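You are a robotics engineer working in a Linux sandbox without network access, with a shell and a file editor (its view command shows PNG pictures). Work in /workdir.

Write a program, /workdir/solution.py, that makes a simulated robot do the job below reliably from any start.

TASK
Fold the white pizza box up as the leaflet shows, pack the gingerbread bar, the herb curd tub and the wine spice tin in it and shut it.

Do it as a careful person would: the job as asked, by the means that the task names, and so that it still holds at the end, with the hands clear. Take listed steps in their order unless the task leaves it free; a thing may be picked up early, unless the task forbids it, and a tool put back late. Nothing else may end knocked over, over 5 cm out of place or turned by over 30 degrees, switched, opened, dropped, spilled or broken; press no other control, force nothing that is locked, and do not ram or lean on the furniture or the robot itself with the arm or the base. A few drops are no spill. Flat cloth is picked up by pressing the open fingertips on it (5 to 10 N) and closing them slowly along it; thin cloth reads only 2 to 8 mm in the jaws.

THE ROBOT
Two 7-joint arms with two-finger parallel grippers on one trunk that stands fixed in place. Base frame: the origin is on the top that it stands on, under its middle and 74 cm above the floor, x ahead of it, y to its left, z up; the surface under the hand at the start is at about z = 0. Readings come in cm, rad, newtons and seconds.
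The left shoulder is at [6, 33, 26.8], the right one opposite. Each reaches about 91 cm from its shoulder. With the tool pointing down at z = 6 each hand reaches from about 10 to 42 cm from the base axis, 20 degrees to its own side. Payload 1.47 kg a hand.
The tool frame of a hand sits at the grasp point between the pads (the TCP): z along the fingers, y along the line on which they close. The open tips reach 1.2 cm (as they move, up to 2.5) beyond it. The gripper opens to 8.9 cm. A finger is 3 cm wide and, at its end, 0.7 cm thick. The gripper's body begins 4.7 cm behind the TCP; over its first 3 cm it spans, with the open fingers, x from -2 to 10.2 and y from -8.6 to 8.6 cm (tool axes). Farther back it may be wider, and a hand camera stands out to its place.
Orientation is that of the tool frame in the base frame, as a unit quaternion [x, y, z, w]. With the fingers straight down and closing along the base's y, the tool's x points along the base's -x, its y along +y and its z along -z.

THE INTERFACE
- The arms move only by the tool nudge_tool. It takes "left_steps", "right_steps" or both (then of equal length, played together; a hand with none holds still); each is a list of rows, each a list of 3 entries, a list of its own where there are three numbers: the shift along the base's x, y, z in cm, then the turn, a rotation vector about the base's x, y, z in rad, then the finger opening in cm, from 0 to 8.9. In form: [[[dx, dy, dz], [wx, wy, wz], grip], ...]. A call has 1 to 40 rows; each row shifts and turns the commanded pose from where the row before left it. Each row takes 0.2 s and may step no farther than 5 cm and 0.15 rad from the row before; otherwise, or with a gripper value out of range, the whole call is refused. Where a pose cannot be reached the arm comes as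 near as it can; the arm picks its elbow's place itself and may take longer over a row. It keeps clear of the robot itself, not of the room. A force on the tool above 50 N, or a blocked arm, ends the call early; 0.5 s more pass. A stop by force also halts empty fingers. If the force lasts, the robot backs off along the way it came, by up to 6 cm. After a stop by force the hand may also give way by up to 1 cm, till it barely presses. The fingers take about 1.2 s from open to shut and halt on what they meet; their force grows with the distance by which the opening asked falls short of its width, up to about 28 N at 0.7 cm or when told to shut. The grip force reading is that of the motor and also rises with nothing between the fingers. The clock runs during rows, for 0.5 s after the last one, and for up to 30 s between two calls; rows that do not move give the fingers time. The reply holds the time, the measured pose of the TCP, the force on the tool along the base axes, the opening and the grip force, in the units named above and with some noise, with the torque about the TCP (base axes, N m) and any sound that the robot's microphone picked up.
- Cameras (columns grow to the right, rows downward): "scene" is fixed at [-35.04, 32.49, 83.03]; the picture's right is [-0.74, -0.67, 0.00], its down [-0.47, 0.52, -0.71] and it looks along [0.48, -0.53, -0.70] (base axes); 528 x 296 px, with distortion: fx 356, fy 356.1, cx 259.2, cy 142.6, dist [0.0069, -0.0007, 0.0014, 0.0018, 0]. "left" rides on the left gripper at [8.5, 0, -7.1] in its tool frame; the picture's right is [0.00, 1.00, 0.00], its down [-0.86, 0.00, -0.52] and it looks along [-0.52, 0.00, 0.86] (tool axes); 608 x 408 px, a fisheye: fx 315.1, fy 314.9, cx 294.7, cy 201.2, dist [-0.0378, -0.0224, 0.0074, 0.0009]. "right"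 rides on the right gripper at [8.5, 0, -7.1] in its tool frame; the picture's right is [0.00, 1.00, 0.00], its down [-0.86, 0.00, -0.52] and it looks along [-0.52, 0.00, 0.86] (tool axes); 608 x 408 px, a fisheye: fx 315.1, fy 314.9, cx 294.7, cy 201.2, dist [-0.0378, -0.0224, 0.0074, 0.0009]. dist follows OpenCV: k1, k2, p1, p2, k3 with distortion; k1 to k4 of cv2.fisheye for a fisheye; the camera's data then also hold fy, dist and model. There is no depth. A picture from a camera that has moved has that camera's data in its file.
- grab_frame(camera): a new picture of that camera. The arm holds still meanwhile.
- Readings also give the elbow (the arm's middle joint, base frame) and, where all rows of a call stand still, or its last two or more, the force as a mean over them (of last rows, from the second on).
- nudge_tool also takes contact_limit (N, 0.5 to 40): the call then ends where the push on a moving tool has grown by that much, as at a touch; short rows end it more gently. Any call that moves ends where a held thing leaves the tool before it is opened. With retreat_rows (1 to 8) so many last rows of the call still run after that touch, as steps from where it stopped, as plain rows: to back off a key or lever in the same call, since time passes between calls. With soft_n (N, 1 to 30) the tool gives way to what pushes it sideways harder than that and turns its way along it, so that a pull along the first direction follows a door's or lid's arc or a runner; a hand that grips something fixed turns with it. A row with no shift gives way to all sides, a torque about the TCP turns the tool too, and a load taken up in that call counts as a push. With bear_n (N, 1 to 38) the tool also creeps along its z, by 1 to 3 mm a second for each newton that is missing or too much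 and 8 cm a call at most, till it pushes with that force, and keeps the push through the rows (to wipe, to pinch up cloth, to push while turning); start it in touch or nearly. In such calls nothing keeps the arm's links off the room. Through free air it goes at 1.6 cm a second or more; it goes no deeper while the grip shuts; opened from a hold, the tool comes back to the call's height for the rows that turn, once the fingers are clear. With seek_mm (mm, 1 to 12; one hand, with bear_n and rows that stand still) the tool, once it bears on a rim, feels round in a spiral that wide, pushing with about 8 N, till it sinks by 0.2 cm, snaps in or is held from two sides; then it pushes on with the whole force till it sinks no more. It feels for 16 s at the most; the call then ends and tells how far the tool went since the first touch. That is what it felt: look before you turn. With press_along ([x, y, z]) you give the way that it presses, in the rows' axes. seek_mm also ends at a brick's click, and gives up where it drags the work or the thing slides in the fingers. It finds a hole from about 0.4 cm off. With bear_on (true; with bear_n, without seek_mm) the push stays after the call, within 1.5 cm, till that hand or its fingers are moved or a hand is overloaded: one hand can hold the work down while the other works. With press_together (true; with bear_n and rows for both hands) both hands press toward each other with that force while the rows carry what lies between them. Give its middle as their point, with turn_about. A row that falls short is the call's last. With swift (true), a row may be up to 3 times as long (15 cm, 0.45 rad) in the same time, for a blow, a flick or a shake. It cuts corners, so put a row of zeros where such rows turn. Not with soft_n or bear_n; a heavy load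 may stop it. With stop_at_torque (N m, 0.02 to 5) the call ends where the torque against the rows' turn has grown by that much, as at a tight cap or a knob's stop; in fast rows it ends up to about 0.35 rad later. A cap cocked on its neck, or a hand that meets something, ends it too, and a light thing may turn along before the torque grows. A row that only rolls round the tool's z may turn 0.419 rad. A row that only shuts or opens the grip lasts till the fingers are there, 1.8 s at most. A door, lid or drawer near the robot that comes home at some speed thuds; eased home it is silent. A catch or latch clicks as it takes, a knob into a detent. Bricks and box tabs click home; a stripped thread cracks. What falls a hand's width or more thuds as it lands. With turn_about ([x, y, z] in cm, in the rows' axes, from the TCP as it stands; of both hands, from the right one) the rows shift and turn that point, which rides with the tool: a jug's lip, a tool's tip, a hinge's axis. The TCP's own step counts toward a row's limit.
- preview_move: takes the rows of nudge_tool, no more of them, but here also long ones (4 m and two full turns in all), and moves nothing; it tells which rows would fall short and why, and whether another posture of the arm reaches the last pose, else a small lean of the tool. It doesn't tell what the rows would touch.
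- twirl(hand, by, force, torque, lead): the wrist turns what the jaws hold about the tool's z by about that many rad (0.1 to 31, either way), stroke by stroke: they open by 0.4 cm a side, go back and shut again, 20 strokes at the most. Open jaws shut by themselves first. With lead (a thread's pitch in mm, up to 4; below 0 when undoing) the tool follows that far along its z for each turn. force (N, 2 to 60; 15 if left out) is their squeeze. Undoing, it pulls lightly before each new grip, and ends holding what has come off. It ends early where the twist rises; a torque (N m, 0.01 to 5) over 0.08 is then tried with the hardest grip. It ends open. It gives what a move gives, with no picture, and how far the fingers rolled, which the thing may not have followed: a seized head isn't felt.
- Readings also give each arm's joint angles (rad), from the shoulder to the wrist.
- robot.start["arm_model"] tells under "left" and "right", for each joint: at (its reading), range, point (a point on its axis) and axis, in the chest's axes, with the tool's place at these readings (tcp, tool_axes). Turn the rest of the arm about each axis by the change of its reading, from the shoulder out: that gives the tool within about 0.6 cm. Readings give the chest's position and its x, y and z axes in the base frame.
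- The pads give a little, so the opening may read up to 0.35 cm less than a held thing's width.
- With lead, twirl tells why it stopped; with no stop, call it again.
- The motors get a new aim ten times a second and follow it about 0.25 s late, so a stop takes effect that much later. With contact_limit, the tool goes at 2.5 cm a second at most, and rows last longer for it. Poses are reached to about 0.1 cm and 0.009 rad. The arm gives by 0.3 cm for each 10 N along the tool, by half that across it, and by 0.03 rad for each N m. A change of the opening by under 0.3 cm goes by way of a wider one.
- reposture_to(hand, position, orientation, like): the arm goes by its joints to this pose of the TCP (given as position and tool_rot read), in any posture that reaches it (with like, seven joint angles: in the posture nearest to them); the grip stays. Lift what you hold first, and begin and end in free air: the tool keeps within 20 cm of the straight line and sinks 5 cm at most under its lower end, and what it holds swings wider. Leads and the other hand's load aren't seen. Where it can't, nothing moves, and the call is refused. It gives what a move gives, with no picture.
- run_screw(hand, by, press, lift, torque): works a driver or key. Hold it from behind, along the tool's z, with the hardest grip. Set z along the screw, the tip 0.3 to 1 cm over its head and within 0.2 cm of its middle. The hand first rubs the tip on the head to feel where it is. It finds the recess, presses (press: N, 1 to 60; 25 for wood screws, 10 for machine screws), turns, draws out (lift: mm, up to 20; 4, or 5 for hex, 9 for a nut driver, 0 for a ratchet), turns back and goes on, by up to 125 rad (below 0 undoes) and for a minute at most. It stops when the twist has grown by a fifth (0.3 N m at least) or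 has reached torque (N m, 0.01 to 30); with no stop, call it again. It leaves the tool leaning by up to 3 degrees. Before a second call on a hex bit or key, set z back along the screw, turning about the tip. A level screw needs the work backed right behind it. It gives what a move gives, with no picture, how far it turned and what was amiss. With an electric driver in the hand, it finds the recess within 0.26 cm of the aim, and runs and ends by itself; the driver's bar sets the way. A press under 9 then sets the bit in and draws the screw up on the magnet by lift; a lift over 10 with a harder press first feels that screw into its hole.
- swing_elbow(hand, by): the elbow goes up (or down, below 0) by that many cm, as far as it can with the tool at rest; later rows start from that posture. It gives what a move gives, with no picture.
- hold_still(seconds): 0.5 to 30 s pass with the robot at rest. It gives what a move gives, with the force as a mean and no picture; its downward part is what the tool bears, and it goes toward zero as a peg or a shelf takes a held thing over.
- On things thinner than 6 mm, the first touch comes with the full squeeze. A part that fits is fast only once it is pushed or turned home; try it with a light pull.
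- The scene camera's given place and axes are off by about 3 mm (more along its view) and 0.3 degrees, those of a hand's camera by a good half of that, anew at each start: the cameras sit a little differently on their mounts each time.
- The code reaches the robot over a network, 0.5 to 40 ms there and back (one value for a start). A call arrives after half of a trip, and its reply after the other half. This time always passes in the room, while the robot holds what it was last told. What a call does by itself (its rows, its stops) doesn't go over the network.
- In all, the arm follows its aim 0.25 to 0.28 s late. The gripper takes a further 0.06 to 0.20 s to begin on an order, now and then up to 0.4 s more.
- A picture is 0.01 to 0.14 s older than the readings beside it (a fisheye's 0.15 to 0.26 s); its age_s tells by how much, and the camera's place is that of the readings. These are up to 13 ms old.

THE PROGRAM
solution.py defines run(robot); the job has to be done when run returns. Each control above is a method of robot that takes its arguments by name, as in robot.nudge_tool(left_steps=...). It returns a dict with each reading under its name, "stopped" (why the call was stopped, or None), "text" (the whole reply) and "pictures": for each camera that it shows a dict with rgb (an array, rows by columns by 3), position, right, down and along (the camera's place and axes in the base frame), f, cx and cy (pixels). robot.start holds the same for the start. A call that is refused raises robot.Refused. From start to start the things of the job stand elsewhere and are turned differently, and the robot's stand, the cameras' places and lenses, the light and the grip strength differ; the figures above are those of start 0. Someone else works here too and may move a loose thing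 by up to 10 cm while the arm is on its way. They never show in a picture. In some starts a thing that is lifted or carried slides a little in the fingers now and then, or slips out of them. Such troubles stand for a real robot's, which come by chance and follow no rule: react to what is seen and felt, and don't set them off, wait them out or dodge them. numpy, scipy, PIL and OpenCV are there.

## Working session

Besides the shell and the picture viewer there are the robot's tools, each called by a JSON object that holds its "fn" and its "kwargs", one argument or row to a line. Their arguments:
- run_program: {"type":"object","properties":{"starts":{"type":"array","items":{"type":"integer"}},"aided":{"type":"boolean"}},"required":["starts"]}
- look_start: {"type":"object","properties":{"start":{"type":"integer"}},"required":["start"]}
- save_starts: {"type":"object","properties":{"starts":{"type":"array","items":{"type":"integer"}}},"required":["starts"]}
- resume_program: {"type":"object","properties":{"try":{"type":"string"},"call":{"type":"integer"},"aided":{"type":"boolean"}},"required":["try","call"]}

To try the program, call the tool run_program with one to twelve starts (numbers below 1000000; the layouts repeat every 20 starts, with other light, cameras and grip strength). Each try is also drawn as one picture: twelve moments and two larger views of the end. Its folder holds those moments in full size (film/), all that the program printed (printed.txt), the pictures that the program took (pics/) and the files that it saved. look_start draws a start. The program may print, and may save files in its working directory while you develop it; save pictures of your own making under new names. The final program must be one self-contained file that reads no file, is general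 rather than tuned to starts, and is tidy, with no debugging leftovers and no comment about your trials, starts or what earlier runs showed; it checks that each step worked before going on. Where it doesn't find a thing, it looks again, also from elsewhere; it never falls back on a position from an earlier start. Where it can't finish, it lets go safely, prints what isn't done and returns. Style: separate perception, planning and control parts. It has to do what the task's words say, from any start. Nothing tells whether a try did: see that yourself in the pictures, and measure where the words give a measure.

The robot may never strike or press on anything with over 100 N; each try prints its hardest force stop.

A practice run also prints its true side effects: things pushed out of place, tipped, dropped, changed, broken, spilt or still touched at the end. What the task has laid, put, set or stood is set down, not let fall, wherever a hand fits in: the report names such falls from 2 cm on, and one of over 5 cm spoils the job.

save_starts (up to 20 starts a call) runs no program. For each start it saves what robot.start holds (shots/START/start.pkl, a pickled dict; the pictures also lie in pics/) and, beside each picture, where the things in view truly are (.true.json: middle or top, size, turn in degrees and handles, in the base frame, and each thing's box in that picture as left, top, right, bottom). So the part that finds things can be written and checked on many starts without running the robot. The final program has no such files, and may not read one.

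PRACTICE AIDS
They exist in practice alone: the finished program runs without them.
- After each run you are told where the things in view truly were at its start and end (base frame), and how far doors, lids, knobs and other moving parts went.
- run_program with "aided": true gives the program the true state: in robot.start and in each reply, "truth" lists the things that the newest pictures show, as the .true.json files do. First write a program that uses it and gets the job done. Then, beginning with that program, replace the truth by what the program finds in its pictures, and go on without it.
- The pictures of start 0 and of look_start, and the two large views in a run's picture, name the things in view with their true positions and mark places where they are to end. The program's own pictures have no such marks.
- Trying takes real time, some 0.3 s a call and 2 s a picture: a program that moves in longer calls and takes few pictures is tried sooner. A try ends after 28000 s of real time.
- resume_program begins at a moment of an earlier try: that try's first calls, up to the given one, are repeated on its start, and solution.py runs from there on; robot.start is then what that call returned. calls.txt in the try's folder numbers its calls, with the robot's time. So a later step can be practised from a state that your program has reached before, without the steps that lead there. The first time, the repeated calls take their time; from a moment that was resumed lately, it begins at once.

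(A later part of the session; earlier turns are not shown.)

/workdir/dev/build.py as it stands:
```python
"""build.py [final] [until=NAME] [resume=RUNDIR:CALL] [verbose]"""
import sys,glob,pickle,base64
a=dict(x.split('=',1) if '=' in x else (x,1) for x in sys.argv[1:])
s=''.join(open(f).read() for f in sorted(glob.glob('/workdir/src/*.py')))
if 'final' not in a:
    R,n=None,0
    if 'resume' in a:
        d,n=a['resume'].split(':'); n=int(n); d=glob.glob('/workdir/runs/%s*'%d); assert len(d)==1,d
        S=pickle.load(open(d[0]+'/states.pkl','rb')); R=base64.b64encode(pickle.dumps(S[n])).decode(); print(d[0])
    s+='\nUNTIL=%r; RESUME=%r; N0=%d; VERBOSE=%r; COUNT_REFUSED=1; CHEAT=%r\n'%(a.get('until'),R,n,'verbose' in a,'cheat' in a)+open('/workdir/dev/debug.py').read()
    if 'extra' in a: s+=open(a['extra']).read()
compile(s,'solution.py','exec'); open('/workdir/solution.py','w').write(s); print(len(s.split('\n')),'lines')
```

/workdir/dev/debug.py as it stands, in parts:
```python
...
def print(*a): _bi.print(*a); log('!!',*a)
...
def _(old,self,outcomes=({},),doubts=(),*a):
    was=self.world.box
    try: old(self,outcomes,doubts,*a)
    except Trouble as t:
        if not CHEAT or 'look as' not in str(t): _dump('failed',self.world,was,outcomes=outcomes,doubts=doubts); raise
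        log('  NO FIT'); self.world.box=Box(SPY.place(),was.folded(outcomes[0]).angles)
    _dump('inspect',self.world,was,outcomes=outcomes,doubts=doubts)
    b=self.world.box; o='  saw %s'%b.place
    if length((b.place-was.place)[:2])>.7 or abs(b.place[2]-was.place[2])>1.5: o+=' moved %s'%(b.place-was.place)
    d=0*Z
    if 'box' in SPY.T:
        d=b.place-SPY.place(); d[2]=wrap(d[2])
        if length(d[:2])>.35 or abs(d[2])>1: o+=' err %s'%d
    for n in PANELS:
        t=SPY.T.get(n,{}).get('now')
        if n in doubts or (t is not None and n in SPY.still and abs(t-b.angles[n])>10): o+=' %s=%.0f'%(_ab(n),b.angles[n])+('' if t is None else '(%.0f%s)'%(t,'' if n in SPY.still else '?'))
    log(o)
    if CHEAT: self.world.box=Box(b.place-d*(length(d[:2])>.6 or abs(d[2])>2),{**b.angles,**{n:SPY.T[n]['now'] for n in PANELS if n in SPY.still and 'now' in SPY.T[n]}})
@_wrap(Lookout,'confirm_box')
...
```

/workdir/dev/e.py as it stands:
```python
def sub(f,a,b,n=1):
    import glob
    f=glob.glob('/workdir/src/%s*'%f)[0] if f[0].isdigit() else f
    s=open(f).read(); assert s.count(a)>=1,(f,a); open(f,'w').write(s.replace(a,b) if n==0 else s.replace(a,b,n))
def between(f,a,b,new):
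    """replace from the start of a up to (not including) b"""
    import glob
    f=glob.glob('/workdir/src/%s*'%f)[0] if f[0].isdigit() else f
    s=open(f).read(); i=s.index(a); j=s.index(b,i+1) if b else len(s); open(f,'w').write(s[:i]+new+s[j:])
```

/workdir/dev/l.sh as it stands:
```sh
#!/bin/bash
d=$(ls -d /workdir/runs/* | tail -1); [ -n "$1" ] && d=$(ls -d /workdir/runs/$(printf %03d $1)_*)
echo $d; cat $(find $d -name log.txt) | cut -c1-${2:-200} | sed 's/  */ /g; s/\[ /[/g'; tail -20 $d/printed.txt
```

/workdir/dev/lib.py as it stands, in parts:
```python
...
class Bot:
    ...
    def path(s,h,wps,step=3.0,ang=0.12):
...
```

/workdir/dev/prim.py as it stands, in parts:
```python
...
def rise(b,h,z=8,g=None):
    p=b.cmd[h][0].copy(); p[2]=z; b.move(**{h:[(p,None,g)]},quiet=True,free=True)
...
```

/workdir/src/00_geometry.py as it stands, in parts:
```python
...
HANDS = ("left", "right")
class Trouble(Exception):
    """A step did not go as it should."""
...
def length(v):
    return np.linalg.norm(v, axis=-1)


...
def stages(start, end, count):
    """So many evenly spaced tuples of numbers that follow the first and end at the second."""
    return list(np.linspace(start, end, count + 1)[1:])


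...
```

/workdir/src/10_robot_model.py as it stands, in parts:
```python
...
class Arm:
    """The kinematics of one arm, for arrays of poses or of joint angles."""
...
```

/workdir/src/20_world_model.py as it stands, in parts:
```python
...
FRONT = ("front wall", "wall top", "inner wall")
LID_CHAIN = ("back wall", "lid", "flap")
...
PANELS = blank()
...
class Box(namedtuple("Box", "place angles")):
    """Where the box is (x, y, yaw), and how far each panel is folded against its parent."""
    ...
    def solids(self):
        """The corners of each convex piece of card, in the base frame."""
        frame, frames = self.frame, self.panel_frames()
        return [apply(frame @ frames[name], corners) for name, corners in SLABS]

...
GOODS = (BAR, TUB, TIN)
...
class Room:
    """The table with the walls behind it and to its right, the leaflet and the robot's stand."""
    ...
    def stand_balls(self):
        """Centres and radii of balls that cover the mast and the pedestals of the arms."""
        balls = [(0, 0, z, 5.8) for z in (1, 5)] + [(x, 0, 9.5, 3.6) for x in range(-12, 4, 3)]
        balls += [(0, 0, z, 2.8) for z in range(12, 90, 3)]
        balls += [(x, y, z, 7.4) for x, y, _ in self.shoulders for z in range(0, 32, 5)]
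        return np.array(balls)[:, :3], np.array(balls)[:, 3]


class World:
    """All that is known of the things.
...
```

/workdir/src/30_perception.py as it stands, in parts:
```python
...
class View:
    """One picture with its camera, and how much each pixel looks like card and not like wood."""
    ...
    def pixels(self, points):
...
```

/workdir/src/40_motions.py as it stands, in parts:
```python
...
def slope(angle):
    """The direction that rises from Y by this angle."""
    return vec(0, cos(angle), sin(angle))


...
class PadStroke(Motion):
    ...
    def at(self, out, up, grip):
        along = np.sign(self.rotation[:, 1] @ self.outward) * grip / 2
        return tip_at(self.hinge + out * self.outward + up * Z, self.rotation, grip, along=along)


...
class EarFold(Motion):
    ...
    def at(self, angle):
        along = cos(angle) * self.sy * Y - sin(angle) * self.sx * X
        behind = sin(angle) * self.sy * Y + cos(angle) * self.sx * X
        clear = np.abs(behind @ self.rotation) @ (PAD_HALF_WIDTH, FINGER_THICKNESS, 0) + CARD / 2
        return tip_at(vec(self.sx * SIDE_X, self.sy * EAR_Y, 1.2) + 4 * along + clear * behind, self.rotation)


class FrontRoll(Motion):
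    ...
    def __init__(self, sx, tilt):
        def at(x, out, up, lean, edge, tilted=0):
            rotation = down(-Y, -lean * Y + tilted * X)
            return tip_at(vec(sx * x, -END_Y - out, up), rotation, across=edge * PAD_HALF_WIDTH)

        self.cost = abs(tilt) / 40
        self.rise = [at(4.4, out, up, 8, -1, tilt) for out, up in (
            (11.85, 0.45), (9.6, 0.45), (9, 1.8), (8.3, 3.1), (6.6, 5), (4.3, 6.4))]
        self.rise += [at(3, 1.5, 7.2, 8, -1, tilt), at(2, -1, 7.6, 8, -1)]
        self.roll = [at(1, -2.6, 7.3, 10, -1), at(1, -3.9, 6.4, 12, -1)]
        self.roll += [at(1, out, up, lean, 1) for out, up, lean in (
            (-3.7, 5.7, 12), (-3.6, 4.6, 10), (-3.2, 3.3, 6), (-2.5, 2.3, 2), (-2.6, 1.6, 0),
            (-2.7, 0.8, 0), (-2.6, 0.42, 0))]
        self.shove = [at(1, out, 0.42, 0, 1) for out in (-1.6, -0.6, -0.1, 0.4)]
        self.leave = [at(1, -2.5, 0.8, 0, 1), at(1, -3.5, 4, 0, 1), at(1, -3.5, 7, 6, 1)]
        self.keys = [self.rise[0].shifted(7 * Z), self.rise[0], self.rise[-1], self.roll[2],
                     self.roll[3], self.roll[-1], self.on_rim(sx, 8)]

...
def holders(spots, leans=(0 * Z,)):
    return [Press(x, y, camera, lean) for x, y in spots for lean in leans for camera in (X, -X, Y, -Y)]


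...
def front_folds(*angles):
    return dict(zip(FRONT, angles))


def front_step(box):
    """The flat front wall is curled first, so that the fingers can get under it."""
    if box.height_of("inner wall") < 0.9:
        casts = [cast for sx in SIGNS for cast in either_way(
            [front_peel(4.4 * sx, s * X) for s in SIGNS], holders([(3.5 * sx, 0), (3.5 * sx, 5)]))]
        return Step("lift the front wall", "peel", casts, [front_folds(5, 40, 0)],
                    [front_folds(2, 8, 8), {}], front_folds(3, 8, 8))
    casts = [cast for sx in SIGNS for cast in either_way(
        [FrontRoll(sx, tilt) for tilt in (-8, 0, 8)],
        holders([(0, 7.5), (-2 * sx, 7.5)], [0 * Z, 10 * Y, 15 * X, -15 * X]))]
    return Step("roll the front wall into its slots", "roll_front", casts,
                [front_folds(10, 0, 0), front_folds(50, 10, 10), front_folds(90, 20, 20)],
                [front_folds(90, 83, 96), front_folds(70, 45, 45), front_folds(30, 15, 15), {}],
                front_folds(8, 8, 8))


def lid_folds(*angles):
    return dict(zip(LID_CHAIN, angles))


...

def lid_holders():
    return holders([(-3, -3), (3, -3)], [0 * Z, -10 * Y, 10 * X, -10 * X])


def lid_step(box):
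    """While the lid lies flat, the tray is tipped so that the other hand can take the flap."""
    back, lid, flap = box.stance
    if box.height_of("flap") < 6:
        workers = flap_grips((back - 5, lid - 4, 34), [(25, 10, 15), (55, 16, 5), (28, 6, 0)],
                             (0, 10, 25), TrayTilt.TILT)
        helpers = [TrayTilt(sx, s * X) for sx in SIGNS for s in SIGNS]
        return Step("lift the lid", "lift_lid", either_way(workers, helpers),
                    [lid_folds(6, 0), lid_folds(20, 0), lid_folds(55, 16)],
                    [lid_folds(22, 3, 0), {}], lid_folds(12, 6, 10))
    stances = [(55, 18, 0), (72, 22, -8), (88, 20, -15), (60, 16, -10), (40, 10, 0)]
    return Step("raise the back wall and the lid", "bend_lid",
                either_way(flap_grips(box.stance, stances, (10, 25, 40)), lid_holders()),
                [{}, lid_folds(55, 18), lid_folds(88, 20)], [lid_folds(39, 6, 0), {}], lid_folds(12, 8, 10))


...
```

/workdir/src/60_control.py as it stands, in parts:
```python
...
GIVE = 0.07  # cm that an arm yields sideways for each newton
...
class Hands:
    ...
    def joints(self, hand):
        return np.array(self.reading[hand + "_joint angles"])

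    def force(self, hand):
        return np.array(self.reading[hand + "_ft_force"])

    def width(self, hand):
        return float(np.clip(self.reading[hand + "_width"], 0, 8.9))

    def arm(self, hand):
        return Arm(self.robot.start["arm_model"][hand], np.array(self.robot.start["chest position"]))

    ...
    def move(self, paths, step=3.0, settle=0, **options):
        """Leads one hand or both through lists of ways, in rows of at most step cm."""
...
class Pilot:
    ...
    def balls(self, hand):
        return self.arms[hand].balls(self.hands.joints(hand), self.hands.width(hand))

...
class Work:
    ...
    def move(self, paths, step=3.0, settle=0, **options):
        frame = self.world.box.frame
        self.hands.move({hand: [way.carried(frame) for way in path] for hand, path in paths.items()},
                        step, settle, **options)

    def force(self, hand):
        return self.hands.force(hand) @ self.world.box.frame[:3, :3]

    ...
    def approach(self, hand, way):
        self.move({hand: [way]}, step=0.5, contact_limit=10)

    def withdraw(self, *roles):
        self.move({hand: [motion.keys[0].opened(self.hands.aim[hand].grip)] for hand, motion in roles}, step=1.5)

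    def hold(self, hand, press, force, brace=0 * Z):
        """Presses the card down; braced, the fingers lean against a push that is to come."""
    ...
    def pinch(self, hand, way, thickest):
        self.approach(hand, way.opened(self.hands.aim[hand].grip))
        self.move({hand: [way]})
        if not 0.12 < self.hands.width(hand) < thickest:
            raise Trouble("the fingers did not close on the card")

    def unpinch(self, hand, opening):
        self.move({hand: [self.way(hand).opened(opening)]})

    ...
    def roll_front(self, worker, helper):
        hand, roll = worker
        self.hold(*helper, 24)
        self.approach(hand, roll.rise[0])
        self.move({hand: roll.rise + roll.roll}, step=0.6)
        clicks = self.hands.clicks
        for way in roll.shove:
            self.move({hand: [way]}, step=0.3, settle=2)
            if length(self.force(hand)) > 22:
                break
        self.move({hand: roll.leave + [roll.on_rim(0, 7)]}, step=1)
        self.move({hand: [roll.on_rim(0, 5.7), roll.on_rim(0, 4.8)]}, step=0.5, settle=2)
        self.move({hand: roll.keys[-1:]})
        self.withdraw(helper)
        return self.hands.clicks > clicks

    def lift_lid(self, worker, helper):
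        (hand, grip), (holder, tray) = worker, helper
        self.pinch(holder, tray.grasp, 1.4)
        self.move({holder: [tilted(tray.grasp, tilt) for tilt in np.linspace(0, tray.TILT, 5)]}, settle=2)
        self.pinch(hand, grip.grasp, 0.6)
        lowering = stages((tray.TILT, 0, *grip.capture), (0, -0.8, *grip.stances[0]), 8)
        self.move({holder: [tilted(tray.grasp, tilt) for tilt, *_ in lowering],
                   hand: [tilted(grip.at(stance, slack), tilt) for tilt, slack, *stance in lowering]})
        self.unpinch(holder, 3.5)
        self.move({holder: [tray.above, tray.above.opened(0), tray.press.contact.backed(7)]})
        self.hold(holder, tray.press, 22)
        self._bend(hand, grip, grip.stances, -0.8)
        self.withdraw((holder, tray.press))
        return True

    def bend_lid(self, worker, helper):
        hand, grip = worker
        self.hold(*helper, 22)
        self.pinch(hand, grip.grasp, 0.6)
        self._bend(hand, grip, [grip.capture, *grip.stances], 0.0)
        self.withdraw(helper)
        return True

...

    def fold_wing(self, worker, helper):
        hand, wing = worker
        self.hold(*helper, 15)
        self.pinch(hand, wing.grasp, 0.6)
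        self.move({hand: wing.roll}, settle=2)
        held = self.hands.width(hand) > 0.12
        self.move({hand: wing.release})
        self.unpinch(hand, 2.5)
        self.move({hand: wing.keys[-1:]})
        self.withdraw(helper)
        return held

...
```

```bash
cd /workdir; cat dev/e.py; cat > tmp/ed.py <<'EOF'
import sys; sys.path.insert(0,'/workdir/dev')
from e import *
sub('40','for out in (-1.6, -0.6, -0.1, 0.4)]','for out in (-1.6, -0.8, -0.2, 0.3, 0.8, 1.3)]')
sub('40','[front_folds(90, 83, 96), front_folds(70, 45, 45), front_folds(30, 15, 15), {}]','[front_folds(90, 83, 96), front_folds(42, 50, 38), front_folds(30, 15, 15), {}]')
sub('60','''        self.hold(*helper, 24)
        self.approach(hand, roll.rise[0])''','''        self.hold(*helper, 32, Y)
        self.approach(hand, roll.rise[0])''')
sub('60','if length(self.force(hand)) > 22:','if length(self.force(hand)) > 17:')
sub('40','[(25, 10, 15), (55, 16, 5), (28, 6, 0)]','[(25, 8, 15), (42, 8, 8), (60, 8, 0), (36, 6, 0)]')
sub('40','lid_folds(20, 0), lid_folds(55, 16)]','lid_folds(20, 0), lid_folds(60, 8)]')
sub('40','[lid_folds(22, 3, 0), {}]','[lid_folds(26, 4, 3), lid_folds(5, 16, 3), {}]')
sub('40','stances = [(55, 18, 0), (72, 22, -8), (88, 20, -15), (60, 16, -10), (40, 10, 0)]','stances = [(40, 8, 0), (60, 8, 0), (78, 8, -4), (92, 10, -8), (52, 8, 0)]')
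sub('40','''"raise the back wall and the lid", "bend_lid"''','''"raise the back wall and the lid", "raise_lid"''')
sub('40','[{}, lid_folds(55, 18), lid_folds(88, 20)], [lid_folds(39, 6, 0), {}]','[{}, lid_folds(60, 8), lid_folds(90, 12)], [lid_folds(40, 6, 0), {}]')
sub('40','''def lid_holders():
    return holders([(-3, -3), (3, -3)], [0 * Z, -10 * Y, 10 * X, -10 * X])''','''def lid_holders(y=-3):
    return holders([(-3, y), (3, y)], [0 * Z, -10 * Y, 10 * X, -10 * X])''')
sub('40','''(10, 25, 40)), lid_holders()),
                [{}, lid_folds(60, 8)''','''(10, 25, 40)), lid_holders(-1.5)),
                [{}, lid_folds(60, 8)''')
sub('60','(0, -0.8, *grip.stances[0]), 8)','(0, -0.6, *grip.stances[0]), 8)')
sub('60','''        self.hold(holder, tray.press, 22)
        self._bend(hand, grip, grip.stances, -0.8)''','''        self.hold(holder, tray.press, 25)
        self._bend(hand, grip, grip.stances, 5, -0.6)''')
between('60','    def bend_lid','    def fold_wing','''    def raise_lid(self, worker, helper):
        """A pull keeps the lid in line with the back wall, so that it is the wall that bends."""
        return self.bend_lid(worker, helper, 6)

    def bend_lid(self, worker, helper, pull=0):
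        hand, grip = worker
        self.hold(*helper, 22 + pull)
        self.pinch(hand, grip.grasp, 0.6)
        self._bend(hand, grip, [grip.capture, *grip.stances], pull, 0.0)
        self.withdraw(helper)
        return True

    def _bend(self, hand, grip, stances, pull, slack):
        """Leads the pinched flap through stances, and keeps up a pull along the lid."""
        for start, end in zip(stances, stances[1:]):
            slack += np.clip(GIVE * (pull + self.force(hand) @ slope(start[0] + start[1])), -0.8, 0.5)
            self.move({hand: [grip.at(stance, slack) for stance in stages(start, end, 6)]}, settle=2)
            if self.hands.width(hand) < 0.12:
                raise Trouble("the flap has slipped out of the fingers")
        self.unpinch(hand, 4)
        self.move({hand: grip.keys[-1:]})

''')
EOF
python3 tmp/ed.py; grep -n "def fold_wing" src/60*; python3 - <<'EOF'
s=open('/workdir/dev/debug.py').read()
s=s.replace("{n:SPY.T[n]['now'] for n in PANELS if n in SPY.still and 'now' in SPY.T[n]}})","{n:SPY.T[n]['now'] for n in PANELS if all(m in SPY.still for g in ([n],)+tuple(g for g in(FRONT,LID_CHAIN) if n in g) for m in g) and 'now' in SPY.T[n]}})")
open('/workdir/dev/debug.py','w').write(s)
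EOF
python3 dev/build.py cheat verbose resume=058_start1:257
```

```text
def sub(f,a,b,n=1):
    import glob
    f=glob.glob('/workdir/src/%s*'%f)[0] if f[0].isdigit() else f
    s=open(f).read(); assert s.count(a)>=1,(f,a); open(f,'w').write(s.replace(a,b) if n==0 else s.replace(a,b,n))
def between(f,a,b,new):
    """replace from the start of a up to (not including) b"""
    import glob
    f=glob.glob('/workdir/src/%s*'%f)[0] if f[0].isdigit() else f
    s=open(f).read(); i=s.index(a); j=s.index(b,i+1) if b else len(s); open(f,'w').write(s[:i]+new+s[j:])
409:    def fold_wing(self, worker, helper):
/workdir/runs/058_start1
2566 lines
```

{"fn": "resume_program", "kwargs": {
  "try": "058_start1",
  "call": 257,
  "aided": true
}}

```text
start 1: the program ran to its end; ended at 1166 s after 416 calls; force stops 1, the hardest at 54 N; side effects: none; picture: runs/059_start1/film.png
truly, at the start (base frame, cm): white pizza box middle [16.6, -8.4, 0.2], turned -174.0 degrees; gingerbread bar middle [33.4, -47.8, 1.0], turned 51.0 degrees; white pizza box inside top [16.7, -8.6, 0.3], turned -174.0 degrees; herb curd tub middle [19.0, 18.1, 1.3], turned 158.0 degrees; wine spice tin middle [33.4, 19.9, 1.1], turned -19.0 degrees; leaflet middle [49.8, -11.4, 13.3], turned -93.0 degrees; white pizza box left front ear middle [26.0, 3.9, 0.2], turned to -0.0 degrees (shut 90.0, open 0.0); white pizza box left lid wing middle [28.4, -29.2, 0.2], turned to 0.0 degrees (shut 90.0, open 0.0); white pizza box left back ear middle [28.3, -18.2, 0.2], turned to 0.0 degrees (shut 90.0, open 0.0); white pizza box left side middle [27.1, -7.3, 0.2], turned to 0.0 degrees (shut 90.0, open 0.0); white pizza box lid middle [18.9, -29.9, 0.2], turned to 0.0 degrees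 (shut 90.0, open 0.0); white pizza box back wall middle [17.8, -19.4, 0.2], turned to -0.0 degrees (shut 90.0, open 0.0); white pizza box lid flap middle [19.9, -39.9, 0.2], turned to 0.0 degrees (shut 90.0, open 0.0); white pizza box front wall middle [15.5, 2.6, 0.2], turned to -0.0 degrees (shut 90.0, open 0.0); white pizza box wall top middle [15.2, 5.4, 0.2], turned to -0.0 degrees (shut 90.0, open 0.0); white pizza box inner wall middle [14.9, 8.0, 0.2], turned to 0.0 degrees (shut 90.0, open 0.0)
truly, at the end (base frame, cm): white pizza box middle [22.0, 4.1, 0.2], turned -105.0 degrees; gingerbread bar middle [26.5, 2.9, 1.3], turned 75.0 degrees; white pizza box inside top [22.1, 4.0, 0.3], turned -105.0 degrees; herb curd tub middle [19.0, 1.6, 1.6], turned 174.0 degrees; wine spice tin middle [20.6, 7.7, 1.4], turned -19.0 degrees; white pizza box right lid wing middle [36.0, -8.6, 10.3], turned to 63.8 degrees (shut 90.0, open 0.0); white pizza box lid flap middle [43.8, -1.9, 17.1], turned to 56.3 degrees (shut 90.0, open 0.0); white pizza box right side middle [19.8, -3.8, 2.6], turned to 89.6 degrees (shut 90.0, open 0.0); white pizza box right back ear middle [28.8, -3.5, 2.6], turned to 84.6 degrees (shut 90.0, open 0.0); white pizza box lid middle [39.3, -0.6, 9.0], turned to 16.9 degrees (shut 90.0, open 0.0); white pizza box wall top middle [13.9, 6.2, 5.0], turned to 83.6 degrees (shut 90.0, open 0.0); leaflet middle [49.8, -11.4, 13.3], turned -93.0 degrees; white pizza box inner wall middle [14.3, 6.1, 2.7], turned to 95.5 degrees (shut 90.0, open 0.0); white pizza box front wall middle [13.6, 6.3, 2.6], turned to 89.4 degrees (shut 90.0, open 0.0); white pizza box back wall middle [32.3, 1.3, 1.5], turned to 33.0 degrees (shut 90.0, open 0.0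)
truly, parts that move: white pizza box left front ear turns from 90 (shut) to 0 (open) degrees: -0 at the start, -78.6 to 159.7 on the way, 89.6 at the end; white pizza box left lid wing turns from 90 (shut) to 0 (open) degrees: 0 at the start, 0 to 124.4 on the way, 63.7 at the end; white pizza box left back ear turns from 90 (shut) to 0 (open) degrees: 0 at the start, -78.6 to 159.9 on the way, 85 at the end; white pizza box left side turns from 90 (shut) to 0 (open) degrees: 0 at the start, 0 to 161 on the way, 89.9 at the end; white pizza box lid turns from 90 (shut) to 0 (open) degrees: 0 at the start, -2.3 to 51.8 on the way, 16.9 at the end; white pizza box back wall turns from 90 (shut) to 0 (open) degrees: -0 at the start, -0.2 to 87.1 on the way, 33 at the end; white pizza box lid flap turns from 90 (shut) to 0 (open) degrees: 0 at the start, -11.2 to 111.2 on the way, 56.3 at the end; white pizza box front wall turns from 90 (shut) to 0 (open) degrees: -0 at the start, -0.1 to 90.6 on the way, 89.4 at the end
Could not lift the lid, as stopped in row 8 (left hand): the force on the tool passed its limit at 54 N (the readings are from after the stop); the commanded pose is now the measured one.
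Stopped, as an arm could not reach its pose. Not done: packing the wine spice tin, tucking the lid in, pressing the lid shut.
```

```bash
cd /workdir; dev/l.sh | cut -c1-170 | head -90
```

```text
/workdir/runs/059_start1
#257 == roll the front wall into its slots t464
#257 cast L:FrontRoll R:Press c1.8 
#263 confirm [-0.2 -0.8 0. ]
#284 saw [27.6 -4. 165.4] err [-0. 0.4 -0.6] FW=92(90) WT=83(82) IW=96(97)
#284 == lift the lid t546
#284 slide L:SideGrip to [26. -8. 180.] c0.1+0.0 
#302 saw [25.9 -7.9 179.5]
#302 cast R:FlapGrip L:TrayTilt c0.0 
#318 STOP stopped in row 8 (left hand): the force on the tool passed its limit at 54 N (the readings are from after the 
#318 !! Could not lift the lid, as stopped in row 8 (left hand): the force on the tool passed its limit at 54 N (the readings are from after the stop); the commanded pose
#330 saw [24.2 -10.3 186.5] moved [-1.7 -2.4 7. ] BW=4(-0) Ld=10(13) F=3(7)
#330 NOT felt right
#330 == lift the lid t613
#330 slide L:SideGrip to [26. 0. 180.] c0.0+0.0 
#348 saw [25.8 -0.2 180. ]
#348 cast R:FlapGrip L:TrayTilt c0.0 
#356 confirm [-1.1 0. 2.1]
#381 saw [26. -0. 179.1] err [0. 0.4 -0.9] BW=21(16) Ld=11(19) F=4(3)
#381 == raise the back wall and the lid t693
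#381 cast R:FlapGrip L:Press c0.4 
#408 saw [26. -0.4 178.9] BW=31(32) Ld=21(20) F=-4(-1)
#408 == crease the lid and fold in the flap t738
#408 cast R:FlapGrip L:Press c0.3 
#436 saw [26.2 -0.8 179.1] BW=36(33) Ld=18(21) F=29(57)
#436 == fold in the left wing t788
#436 slide R:SideGrip to [22. 4. 255.] c0.5+0.2 
#467 NO FIT
#467 saw [21.9 4. -105. ] moved [-0.1 0. -360. ]
#467 cast L:WingGrip R:Press c0.2 
#503 NO FIT
#503 saw [21.9 4.1 -105. ] BW=31(33) Ld=20(20) LW=64(64)
#503 == fold in the right wing t887
#503 cast R:WingGrip L:Press c0.3 
#510 confirm [-0.5 0. 0.2]
#540 NO FIT
#540 saw [22. 4.1 -105. ] BW=33(33?) Ld=20(17) RW=64(64)
#540 == pack gingerbread bar
#540 cast R:Berthing c0.0 
#549 carry gingerbread bar right 0 24 c2.8 [33.3 -47.7 52. ] to [26.8 3.8] err [-0.1 0.1 1. ]
#576 NO FIT
#576 saw [22. 4.1 -105. ]
#576 at [-0.2 4.6 181. ]
#576 == pack herb curd tub
#576 cast R:Berthing c1.3 
#585 carry herb curd tub right 60 0 c3.3 [18.8 18.2 0. ] to [18.9 1.5] err [-0.2 0.1 -158. ]
#611 NO FIT
#611 saw [22. 4.1 -105. ]
#611 at [3. -2.4 105. ]
#611 == pack wine spice tin
#611 cast R:Berthing c1.1 
#619 carry wine spice tin left 255 12 c2.7 [33.3 20.1 0. ] to [20.5 7.5] err [-0.1 0.2 19. ]
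#645 NO FIT
#645 saw [22. 4.1 -105. ]
#671 REFUSED reposture_to it found no way there; nothing moved
#673 !! Stopped, as an arm could not reach its pose. Not done: packing the wine spice tin, tucking the lid in, pressing the lid shut.
#673 END cpu 136 real 916 FW=89 WT=84 IW=96 BW=33 Ld=17 F=56 RS=90 RW=64 RBE=85
Could not lift the lid, as stopped in row 8 (left hand): the force on the tool passed its limit at 54 N (the readings are from after the stop); the commanded pose is now 
Stopped, as an arm could not reach its pose. Not done: packing the wine spice tin, tucking the lid in, pressing the lid shut.
```

```bash
cd /workdir; f=$(find runs/059_start1 -name all.txt); awk -F'[# ]' '$2>=264 && $2<=277 || $2>=308 && $2<=321 || $2>=356 && $2<=374 || $2>=387 && $2<=401|| $2>=645' $f | grep -v '^>>>' | cut -c1-230 | sed 's/ LS=.*//; s/FW=[0-9]* WT=8[0-9]* IW=9[0-9]*//'
```

```text
#264 503 nud R(-0.05 7.62 1.13) w0.00 F(-0 -0 1) d(-0.1 0.3 0) WT=5 IW=12
#265 506 nud R(-0.07 7.67 0.61) w0.00 F(1 5 17) d(-0.1 0.2 0) WT=5 IW=12
#266 508 nud R(-0.07 7.67 0.59) w0.00 F(3 -1 27) d(-0.1 0.2 0) WT=5 IW=12
#267 510 nud R(-0.09 7.67 0.61) w0.00 F(2 -3 29) d(-0.1 0.2 0) WT=5 IW=12
#268 513 nud L(-4.40 -22.01 0.27) w0.02 F(-0 0 0) R(-0.09 7.67 0.61) w0.00 F(3 -3 29) d(-0.1 0.2 0) WT=5 IW=12
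#269 521 nud L(-0.97 -5.77 6.07) w0.02 F(0 -3 2) R(-0.11 7.73 0.61) w0.00 F(2 -3 29) d(-0.2 0.3 0) FW=91 WT=40 IW=37
#270 525 nud L(-1.00 -4.37 0.54) w0.02 F(-0 3 3) R(-0.10 7.74 0.61) w0.00 F(2 -3 29) d(-0.2 0.3 0) FW=89 WT=97 IW=61
#271 527 nud L(-0.96 -4.60 0.51) w0.02 F(2 16 1) R(-0.13 7.62 0.61) w0.00 F(2 -5 28) d(-0.2 0.2 0) FW=89 WT=94 IW=65
#272 528 nud L(-0.99 -5.56 0.58) w0.02 F(2 12 0) R(-0.18 7.48 0.64) w0.00 F(2 -8 24) d(-0.2 -0.0 0) FW=89 WT=76 IW=94
#273 530 nud L(-0.96 -6.19 0.57) w0.02 F(2 12 4) R(-0.20 7.46 0.64) w0.00 F(1 -9 24) d(-0.2 -0.0 0) FW=90 WT=70 IW=108
#274 531 nud L(-0.90 -6.51 0.53) w0.02 F(1 18 -1) R(-0.22 7.35 0.63) w0.00 F(-1 -11 21) d(-0.2 -0.1 1) FW=90 WT=72 IW=109
#275 535 nud L(-0.01 -8.27 7.00) w0.02 F(0 1 -0) R(-0.21 7.51 0.62) w0.00 F(-0 -7 23) d(-0.2 -0.0 1) FW=90 WT=77 IW=102
#276 537 nud L(-0.05 -8.13 5.14) w0.02 F(3 -1 9) R(-0.20 7.54 0.62) w0.00 F(-0 -8 24) d(-0.2 0.1 1) 
#277 538 nud L(-1.00 -8.25 7.96) w0.02 F(0 -0 0) R(-0.21 7.55 0.62) w0.00 F(-0 -7 24) d(-0.2 0.1 1) 
#311 581 nud L(-4.51 -8.23 1.56) w3.48 F(-0 0 -1) d(-0.1 0.3 0) 
#312 582 nud L(-4.50 -8.23 1.53) w0.96 F(0 -0 -0) d(-0.1 0.1 0) 
#313 584 nud L(-4.48 -8.81 1.64) w0.96 F(0 0 -0) d(0.0 -0.5 -0)  Ld=-2
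#314 588 nud R(-2.27 29.69 11.87) w7.03 F(-1 -0 -1) d(0.0 -0.5 -0)  Ld=-2
#315 590 nud L(-4.54 -8.74 1.65) w0.96 F(-0 4 0) R(-2.00 29.21 11.43) w0.35 F(0 -2 -0) d(-0.1 -0.4 -0)  Ld=-1 F=32
#316 592 nud L(-4.56 -8.39 1.52) w0.96 F(0 -4 2) R(-2.01 27.28 11.85) w0.28 F(0 3 1) d(-0.1 -0.0 -0)  Ld=20 F=12
#317 593 nud L(-4.52 -8.20 1.63) w3.57 F(0 -1 0) d(-0.1 -0.9 -0)  Ld=16 F=17
#318 596 nud L(-1.46 -2.57 7.34) w1.11 F(-2 -3 -0) R(-2.86 28.69 13.02) w0.31 F(0 4 3) d(2.1 5.2 6)  Ld=52
#319 599 nud L(-1.20 -2.30 7.49) w3.08 F(0 -0 -0) d(2.0 3.2 4)  Ld=35 F=7
#320 600 nud L(-1.23 -1.25 14.47) w3.08 F(-0 0 -0) d(2.0 3.2 4)  Ld=34 F=7
#321 602 nud R(-2.76 28.33 12.69) w2.29 F(0 -0 -0) d(1.9 2.8 6)  Ld=30 F=7
#357 650 nud L(-4.51 -8.44 1.58) w3.46 F(0 -0 1) d(-0.1 0.0 0)  F=7
#358 652 nud L(-4.50 -8.32 1.58) w0.95 F(1 0 -1) d(-0.1 0.0 0)  F=7
#359 654 nud L(-4.56 -8.86 1.66) w0.95 F(0 -0 0) d(-0.1 -0.6 0)  Ld=15 F=7
#360 657 nud R(-2.30 28.17 15.75) w6.93 F(0 0 0) d(-0.1 -0.6 0)  Ld=15 F=7
#361 659 nud L(-4.57 -8.70 1.66) w0.95 F(-1 3 -0) R(-1.94 27.79 15.27) w0.31 F(1 -2 1) d(-0.1 -0.3 0)  Ld=10 F=32
#362 661 nud L(-4.57 -8.22 1.62) w0.95 F(-0 1 -0) R(-1.94 27.36 11.89) w0.31 F(0 0 -0) d(-0.1 0.2 0)  Ld=29 F=11
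#363 663 nud L(-4.56 -8.26 1.70) w3.47 F(1 0 0) d(-0.2 0.0 0)  Ld=30 F=12
#364 666 nud L(-0.03 0.54 7.43) w0.00 F(-0 0 0) d(-0.2 0.0 0)  Ld=30 F=12
#365 669 nud L(0.03 0.08 0.90) w0.00 F(1 -1 -0) d(-0.2 0.0 0)  BW=6 Ld=30 F=12
#366 672 nud L(-0.00 0.16 0.28) w0.00 F(1 0 8) d(-0.2 0.1 0)  BW=10 Ld=27 F=11
#367 674 nud L(-0.00 0.16 0.26) w0.00 F(3 -3 21) R(-1.94 27.25 11.82) w0.26 F(-0 -3 -0) d(-0.2 0.1 0)  BW=10 Ld=27 F=11
#368 675 nud L(-0.00 0.18 0.26) w0.00 F(1 -2 22) d(-0.2 0.1 0)  BW=10 Ld=27 F=11
#369 677 nud L(0.05 0.25 0.25) w0.00 F(1 -0 21) R(-1.84 23.22 16.68) w0.30 F(-0 -2 -4) d(-0.2 0.2 -1)  BW=28 Ld=27 F=4
#370 679 nud L(0.05 0.27 0.25) w0.00 F(2 -0 22) R(-1.86 17.68 20.40) w0.30 F(-1 -3 -8) d(-0.2 0.2 -1)  BW=50 Ld=21 F=-3
#371 681 nud L(-0.06 0.23 0.26) w0.00 F(-0 0 21) R(-1.97 25.45 14.60) w0.27 F(1 2 0) d(-0.2 0.2 0)  BW=22 Ld=24 F=-4
#372 683 nud L(-0.06 0.23 0.26) w0.00 F(1 -0 21) R(-1.97 25.44 14.60) w4.02 F(1 -0 -0) d(-0.2 0.2 0)  BW=19 Ld=22 F=3
#373 684 nud L(-0.06 0.23 0.26) w0.00 F(1 0 21) R(-4.79 30.54 19.14) w4.02 F(1 0 1) d(-0.2 0.2 0)  BW=16 F=3
#374 686 nud L(0.01 0.60 8.46) w0.00 F(0 1 -0) d(-0.2 0.1 0)  BW=16 F=3
#389 705 nud L(3.02 -1.57 0.77) w0.00 F(-1 -1 -0) d(-0.0 0.3 1)  BW=16 F=3
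#390 708 nud L(3.01 -1.58 0.28) w0.00 F(2 -4 14) d(-0.0 0.3 1)  BW=16 F=3
#391 709 nud L(3.01 -1.57 0.27) w0.00 F(3 -6 24) d(-0.0 0.3 1)  BW=16 F=3
#392 713 nud L(3.00 -1.55 0.27) w0.00 F(2 -5 23) R(-2.08 28.01 11.70) w5.03 F(-0 -0 0) d(-0.0 0.3 1)  BW=16 Ld=19 F=3
#393 714 nud L(2.99 -1.53 0.27) w0.00 F(2 -5 23) R(-2.01 27.88 11.58) w0.30 F(-0 0 0) d(-0.0 0.3 1)  BW=16 Ld=19 F=3
#394 716 nud L(2.92 -1.19 0.27) w0.00 F(1 2 20) R(-1.80 24.32 16.50) w0.30 F(-0 -3 -6) d(-0.0 0.7 -0)  BW=36 Ld=15 F=-3
#395 718 nud L(2.91 -1.16 0.39) w0.00 F(1 0 24) R(-1.84 17.78 21.04) w0.30 F(2 -3 -9) d(-0.1 0.7 -0)  BW=52 Ld=18 F=-4
#396 720 nud L(2.81 -1.18 0.45) w0.00 F(-0 -1 24) R(-1.99 11.02 22.75) w0.30 F(2 0 -10) d(-0.2 0.7 1)  BW=70 Ld=18 F=-8
#397 723 nud L(2.79 -1.19 0.41) w0.00 F(-1 0 22) R(-1.93 4.98 22.26) w0.28 F(1 3 -9) d(-0.2 0.7 1)  BW=87 Ld=17 F=-11
#398 725 nud L(2.88 -1.14 0.25) w0.00 F(-0 2 18) R(-1.84 20.36 19.29) w0.28 F(-3 1 1) d(-0.1 0.8 -0)  BW=43 Ld=23 F=-6
#399 727 nud L(2.89 -1.14 0.25) w0.00 F(1 2 19) R(-1.81 20.35 19.44) w3.97 F(-1 0 0) d(-0.1 0.8 -0)  BW=41 Ld=19 F=-2
#400 728 nud L(2.89 -1.14 0.25) w0.00 F(1 1 20) R(-4.87 23.69 24.93) w3.97 F(0 0 0) d(-0.1 0.8 -0)  BW=33 F=-1
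#401 730 nud L(3.00 -1.52 8.30) w0.00 F(-0 -0 0) d(-0.0 0.6 -0)  BW=32 F=-1
#646 1132 rep L(-18.26 0.88 32.30) w0.00 F(1 -0 0) q[-0.3 -0.8 -0.   2.5  0.7  1.8 -1.8] d(0.0 0.0 0)  stops so far: 1, the hardest at 54 N
#647 1134 rep R(15.30 6.22 36.70) w0.01 F(0 0 1) q[ 0.7 -0.8  0.   2.2  0.1  1.6  2.3] d(0.0 0.0 0)  stops so far: 1, the hardest at 54 N
#648 1134 hol d(0.0 0.0 0)  stops so far: 1, the hardest at 54 N
#652 1136 rep L(-44.88 -7.92 32.24) w0.00 F(-1 -1 -0) q[-1.  -0.2 -0.1  2.   0.4  2.  -2.6] d(0.0 0.0 0)  stops so far: 1, the hardest at 54 N
#653 1138 rep R(-6.54 -2.97 34.55) w0.01 F(0 -0 0) q[ 1.3 -0.5  0.1  2.3 -0.2  0.8  1.5] d(0.0 0.0 0)  stops so far: 1, the hardest at 54 N
#654 1139 hol d(0.0 0.0 0)  stops so far: 1, the hardest at 54 N
#658 1143 rep R(41.85 15.35 36.75) w0.01 F(0 -1 -0) q[-0.5 -0.8  0.   2.2  0.1  1.8  1.1] d(0.0 0.0 0)  stops so far: 1, the hardest at 54 N
#659 1146 rep L(12.42 12.74 34.45) w0.00 F(1 0 -1) q[ 0.6 -0.   0.2  1.8  0.6  1.3 -2.5] d(0.0 0.0 0)  stops so far: 1, the hardest at 54 N
#660 1147 hol d(0.0 0.0 0)  stops so far: 1, the hardest at 54 N
#664 1150 rep L(-27.72 -10.36 32.55) w0.00 F(-0 1 0) q[-0.8 -0.7 -0.1  2.4  0.4  2.1 -2.2] d(0.0 0.0 0)  stops so far: 1, the hardest at 54 N
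#665 1154 rep R(9.93 -2.33 34.55) w0.01 F(0 -0 0) q[ 0.8 -0.8 -0.   2.4  0.5  1.5 -2.5] d(0.0 0.0 0)  stops so far: 1, the hardest at 54 N
#666 1156 hol d(0.0 0.0 0)  stops so far: 1, the hardest at 54 N
#670 1161 rep R(61.73 9.14 42.18) w0.01 F(0 -1 -0) q[-1.4 -0.3 -0.1  1.7  0.2  2.1 -1.3] d(0.0 0.0 0)  stops so far: 1, the hardest at 54 N
#672 1164 rep L(15.91 -0.71 42.47) w0.00 F(1 0 -1) q[ 1.  -0.3  0.   1.9  0.5  1.4 -2.2] d(0.0 0.0 0)  stops so far: 1, the hardest at 54 N
#673 1166 nud L(26.98 2.13 35.05) w0.00 F(1 -0 0) d(0.0 0.0 0)  BW=33 Ld=17 F=56 RS=90 RW=64 RBE=85 stops so far: 1, the hardest at 54 N
```

```bash
cd /workdir; cat dev/pic.py; ls runs/059_start1/pics | head; ls runs/059_start1/pics | wc -l; python3 dev/pic.py 059 1 3 643l 644r 645s 538l 539r 540s
```

```text
"""pic.py RUN scale cols CALL[l|r|s]... : pictures of the last snap before each call, cropped about the picture's middle"""
import sys,glob,cv2,numpy as np
run=glob.glob('/workdir/runs/%s*'%sys.argv[1])[0]; sc=float(sys.argv[2]); cols=int(sys.argv[3])
calls=[int(l.split()[0]) for l in open(run+'/calls.txt') if 'grab_frame' in l]
fs=[f for f in sorted(glob.glob(run+'/pics/*.png'),key=lambda f:int(f.split('/')[-1].split('_')[0])) if '/000_' not in f]
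calls=calls[-len(fs):]
ims=[]
for a in sys.argv[4:]:
    n=int(a.rstrip('lrsF')); cams=[c for c in a if c in 'lrs'] or ['l','r']
    for c in cams:
        k,f=[(k,f) for k,f in zip(calls,fs) if k<=n and f.split('_')[-1][0]==c][-1]
        im=cv2.imread(f)
        im=cv2.resize(im,(608,408)) if c=='s' else im
        if 'F' not in a: im=im[20:320,130:480]
        im=cv2.resize(im,None,fx=sc,fy=sc,interpolation=cv2.INTER_CUBIC); cv2.putText(im,'%d%s'%(k,c),(4,16),0,.5,(0,255,255),1); ims.append(im)
while len(ims)%cols: ims.append(np.zeros_like(ims[0]))
cv2.imwrite('/workdir/tmp/a.png',np.vstack([np.hstack(ims[i:i+cols]) for i in range(0,len(ims),cols)]))
294_scene.json
294_scene.png
299_left.json
299_left.png
300_right.json
300_right.png
301_scene.json
301_scene.png
321_left.json
321_left.png
260
```

View /workdir/tmp/a.png

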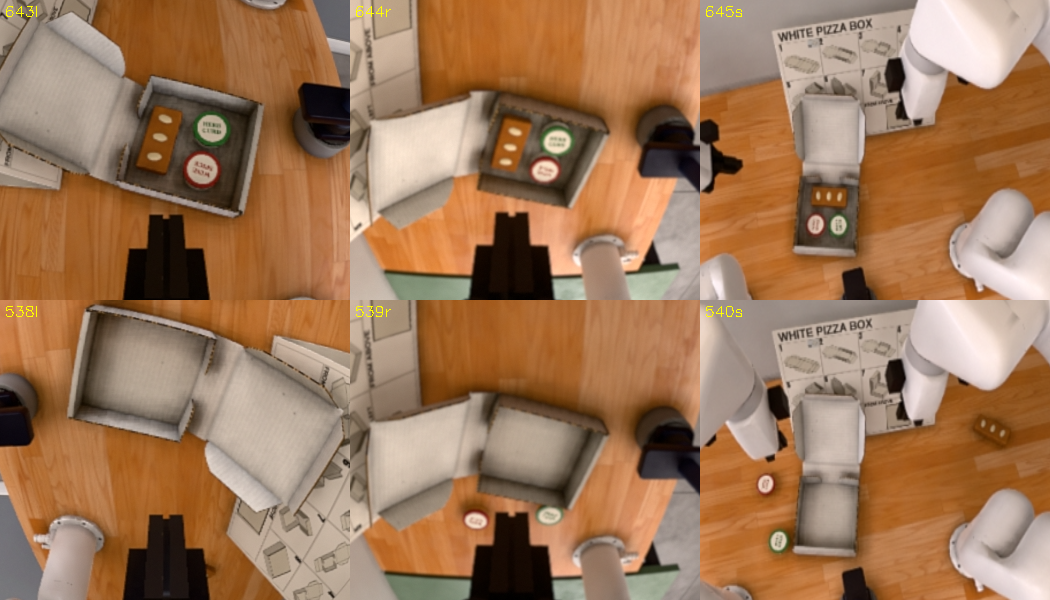

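```bash
cd /workdir; cat > dev/ds.py <<'EOF'
"""dataset of looks: load() -> records with .views(), truth"""
import glob,pickle,cv2,numpy as np,sys
S={}
exec(''.join(open(f).read() for f in sorted(glob.glob('/workdir/src/*.py'))),S)
globals().update({k:v for k,v in S.items() if k[0]!='_'})
np.set_printoptions(precision=1,suppress=True,linewidth=200)
ST=pickle.load(open(glob.glob('/workdir/shots/*/start.pkl')[0],'rb'))
G={g.name:g for g in GOODS}
def ab(n): return ''.join(w[0] for w in n.split()).upper()+('d' if n=='lid' else '')
class Rec:
    def __init__(s,d,run,fs,start):
        s.__dict__.update(d); s.run=run; s.fs=fs; s.start=start; s.tag='%s:%d'%(run.split('/')[-1].replace('_start','/'),s.n)
        s.arms={h:Arm(start['arm_model'][h],np.array(start['chest position'])) for h in HANDS}
        s.room=Room([a.shoulder for a in s.arms.values()]); s.room.table=s.table; s.room.leaflet=s.leaflet
        w=s.world=World(s.room); w.box=Box(*s.box); w.loose={G[n]:p for n,p in s.loose.items()}; w.packed={G[n]:p for n,p in s.packed.items()}
        s.true=Box(s.truth[0],{**w.box.angles,**s.truth[1]})
    def pics(s): return [{**c,'rgb':cv2.imread(s.fs[c['grab']-1])[...,::-1]} for c in s.cams]
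    def views(s):
        parts=[s.arms[h].balls(*s.joints[h]) for h in HANDS]+[s.room.stand_balls()]
        c,r=(np.concatenate(p) for p in zip(*parts))
        return [View(p,(c,r+.4)) for p in s.pics()]
def load(*pre):
    out=[]
    for p in pre:
        for run in sorted(glob.glob('/workdir/runs/%s*'%p)):
            try: D=pickle.load(open(run+'/data.pkl','rb'))
            except FileNotFoundError: continue
            start=list(pickle.load(open(run+'/states.pkl','rb')).values())[0]['start']
            fs=[f for f in sorted(glob.glob(run+'/pics/*.png'),key=lambda f:int(f.split('/')[-1].split('_')[0])) if '/000_' not in f]
            out+=[Rec(d,run,fs,start) for d in D]
    return out
def draw(v,box,col=(0,0,255),im=None,sc=3):
    if im is None: im=cv2.resize(v.rgb[...,::-1].astype(np.uint8),None,fx=sc,fy=sc,interpolation=cv2.INTER_CUBIC)
    for c in box.solids():
        ring=c[1::2]; pts=np.concatenate([np.linspace(a,b,8) for a,b in zip(ring,np.roll(ring,-1,0))])
        cv2.polylines(im,[np.int32(((v.pixels(pts)+.5)*sc-.5)*8)],True,col,1,cv2.LINE_AA,3)
    return im
def crop(v,im,box,sc=3,size=(700,620)):
    p=v.pixels(np.concatenate(box.solids()))*sc; c=(p.min(0)+p.max(0))/2
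    return cv2.getRectSubPix(im,size,(float(c[0]),float(c[1])))
EOF
cat > tmp/t1.py <<'EOF'
import sys; sys.path.insert(0,'/workdir/dev')
from ds import *
R=load('058','059'); print(len(R))
for r in R:
    for c in r.cams: assert ('scene' in r.fs[c['grab']-1])==(c['model']!='fisheye'),(r.tag,)
ims=[]
for t in ('058/1:13','059/1:540'):
    r=[r for r in R if r.tag==t][0]
    for v in r.views()[:2]: ims.append(crop(v,draw(v,r.true),r.true,size=(900,700)))
cv2.imwrite('/workdir/tmp/a.png',np.vstack([np.hstack(ims[:2]),np.hstack(ims[2:])]))
EOF
python3 tmp/t1.py
```

```text
108Traceback (most recent call last):
  File "/workdir/tmp/t1.py", line 5, in <module>
    for c in r.cams: assert ('scene' in r.fs[c['grab']-1])==(c['model']!='fisheye'),(r.tag,)
                            ^^^^^^^^^^^^^^^^^^^^^^^^^^^^^^^^^^^^^^^^^^^^^^^^^^^^^^^
AssertionError: ('059/1:263',)
```

View /workdir/tmp/a.png

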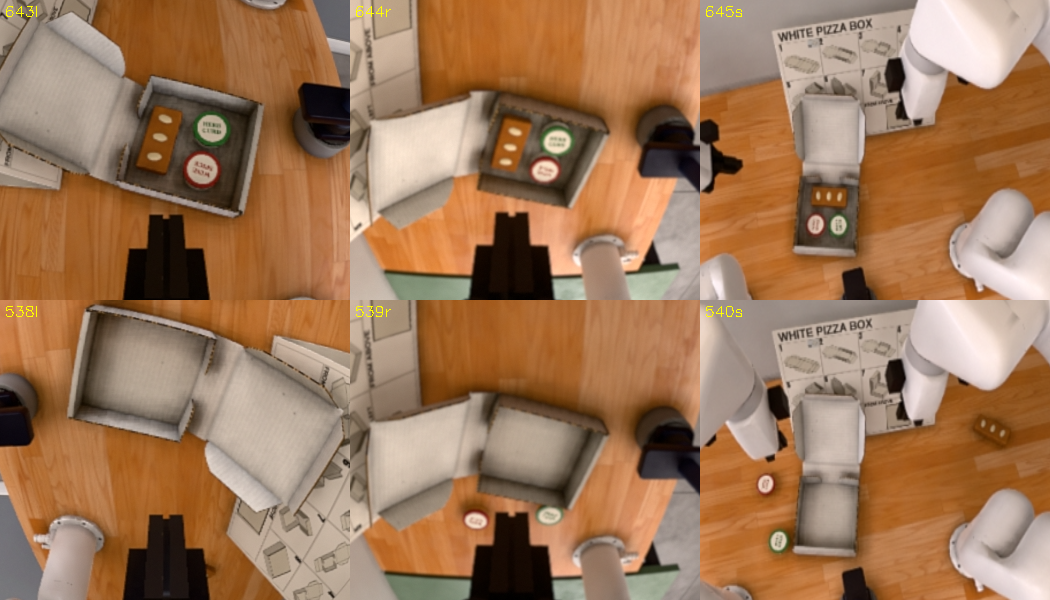

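```bash
cd /workdir; python3 - <<'EOF'
s=open('dev/ds.py').read()
s=s.replace("            out+=[Rec","            while not all(('scene' in fs[c['grab']-1])==(c['model']!='fisheye') for d in D for c in d['cams']): fs=fs[1:]\n            out+=[Rec")
open('dev/ds.py','w').write(s)
EOF
python3 tmp/t1.py
```

```text
108
```

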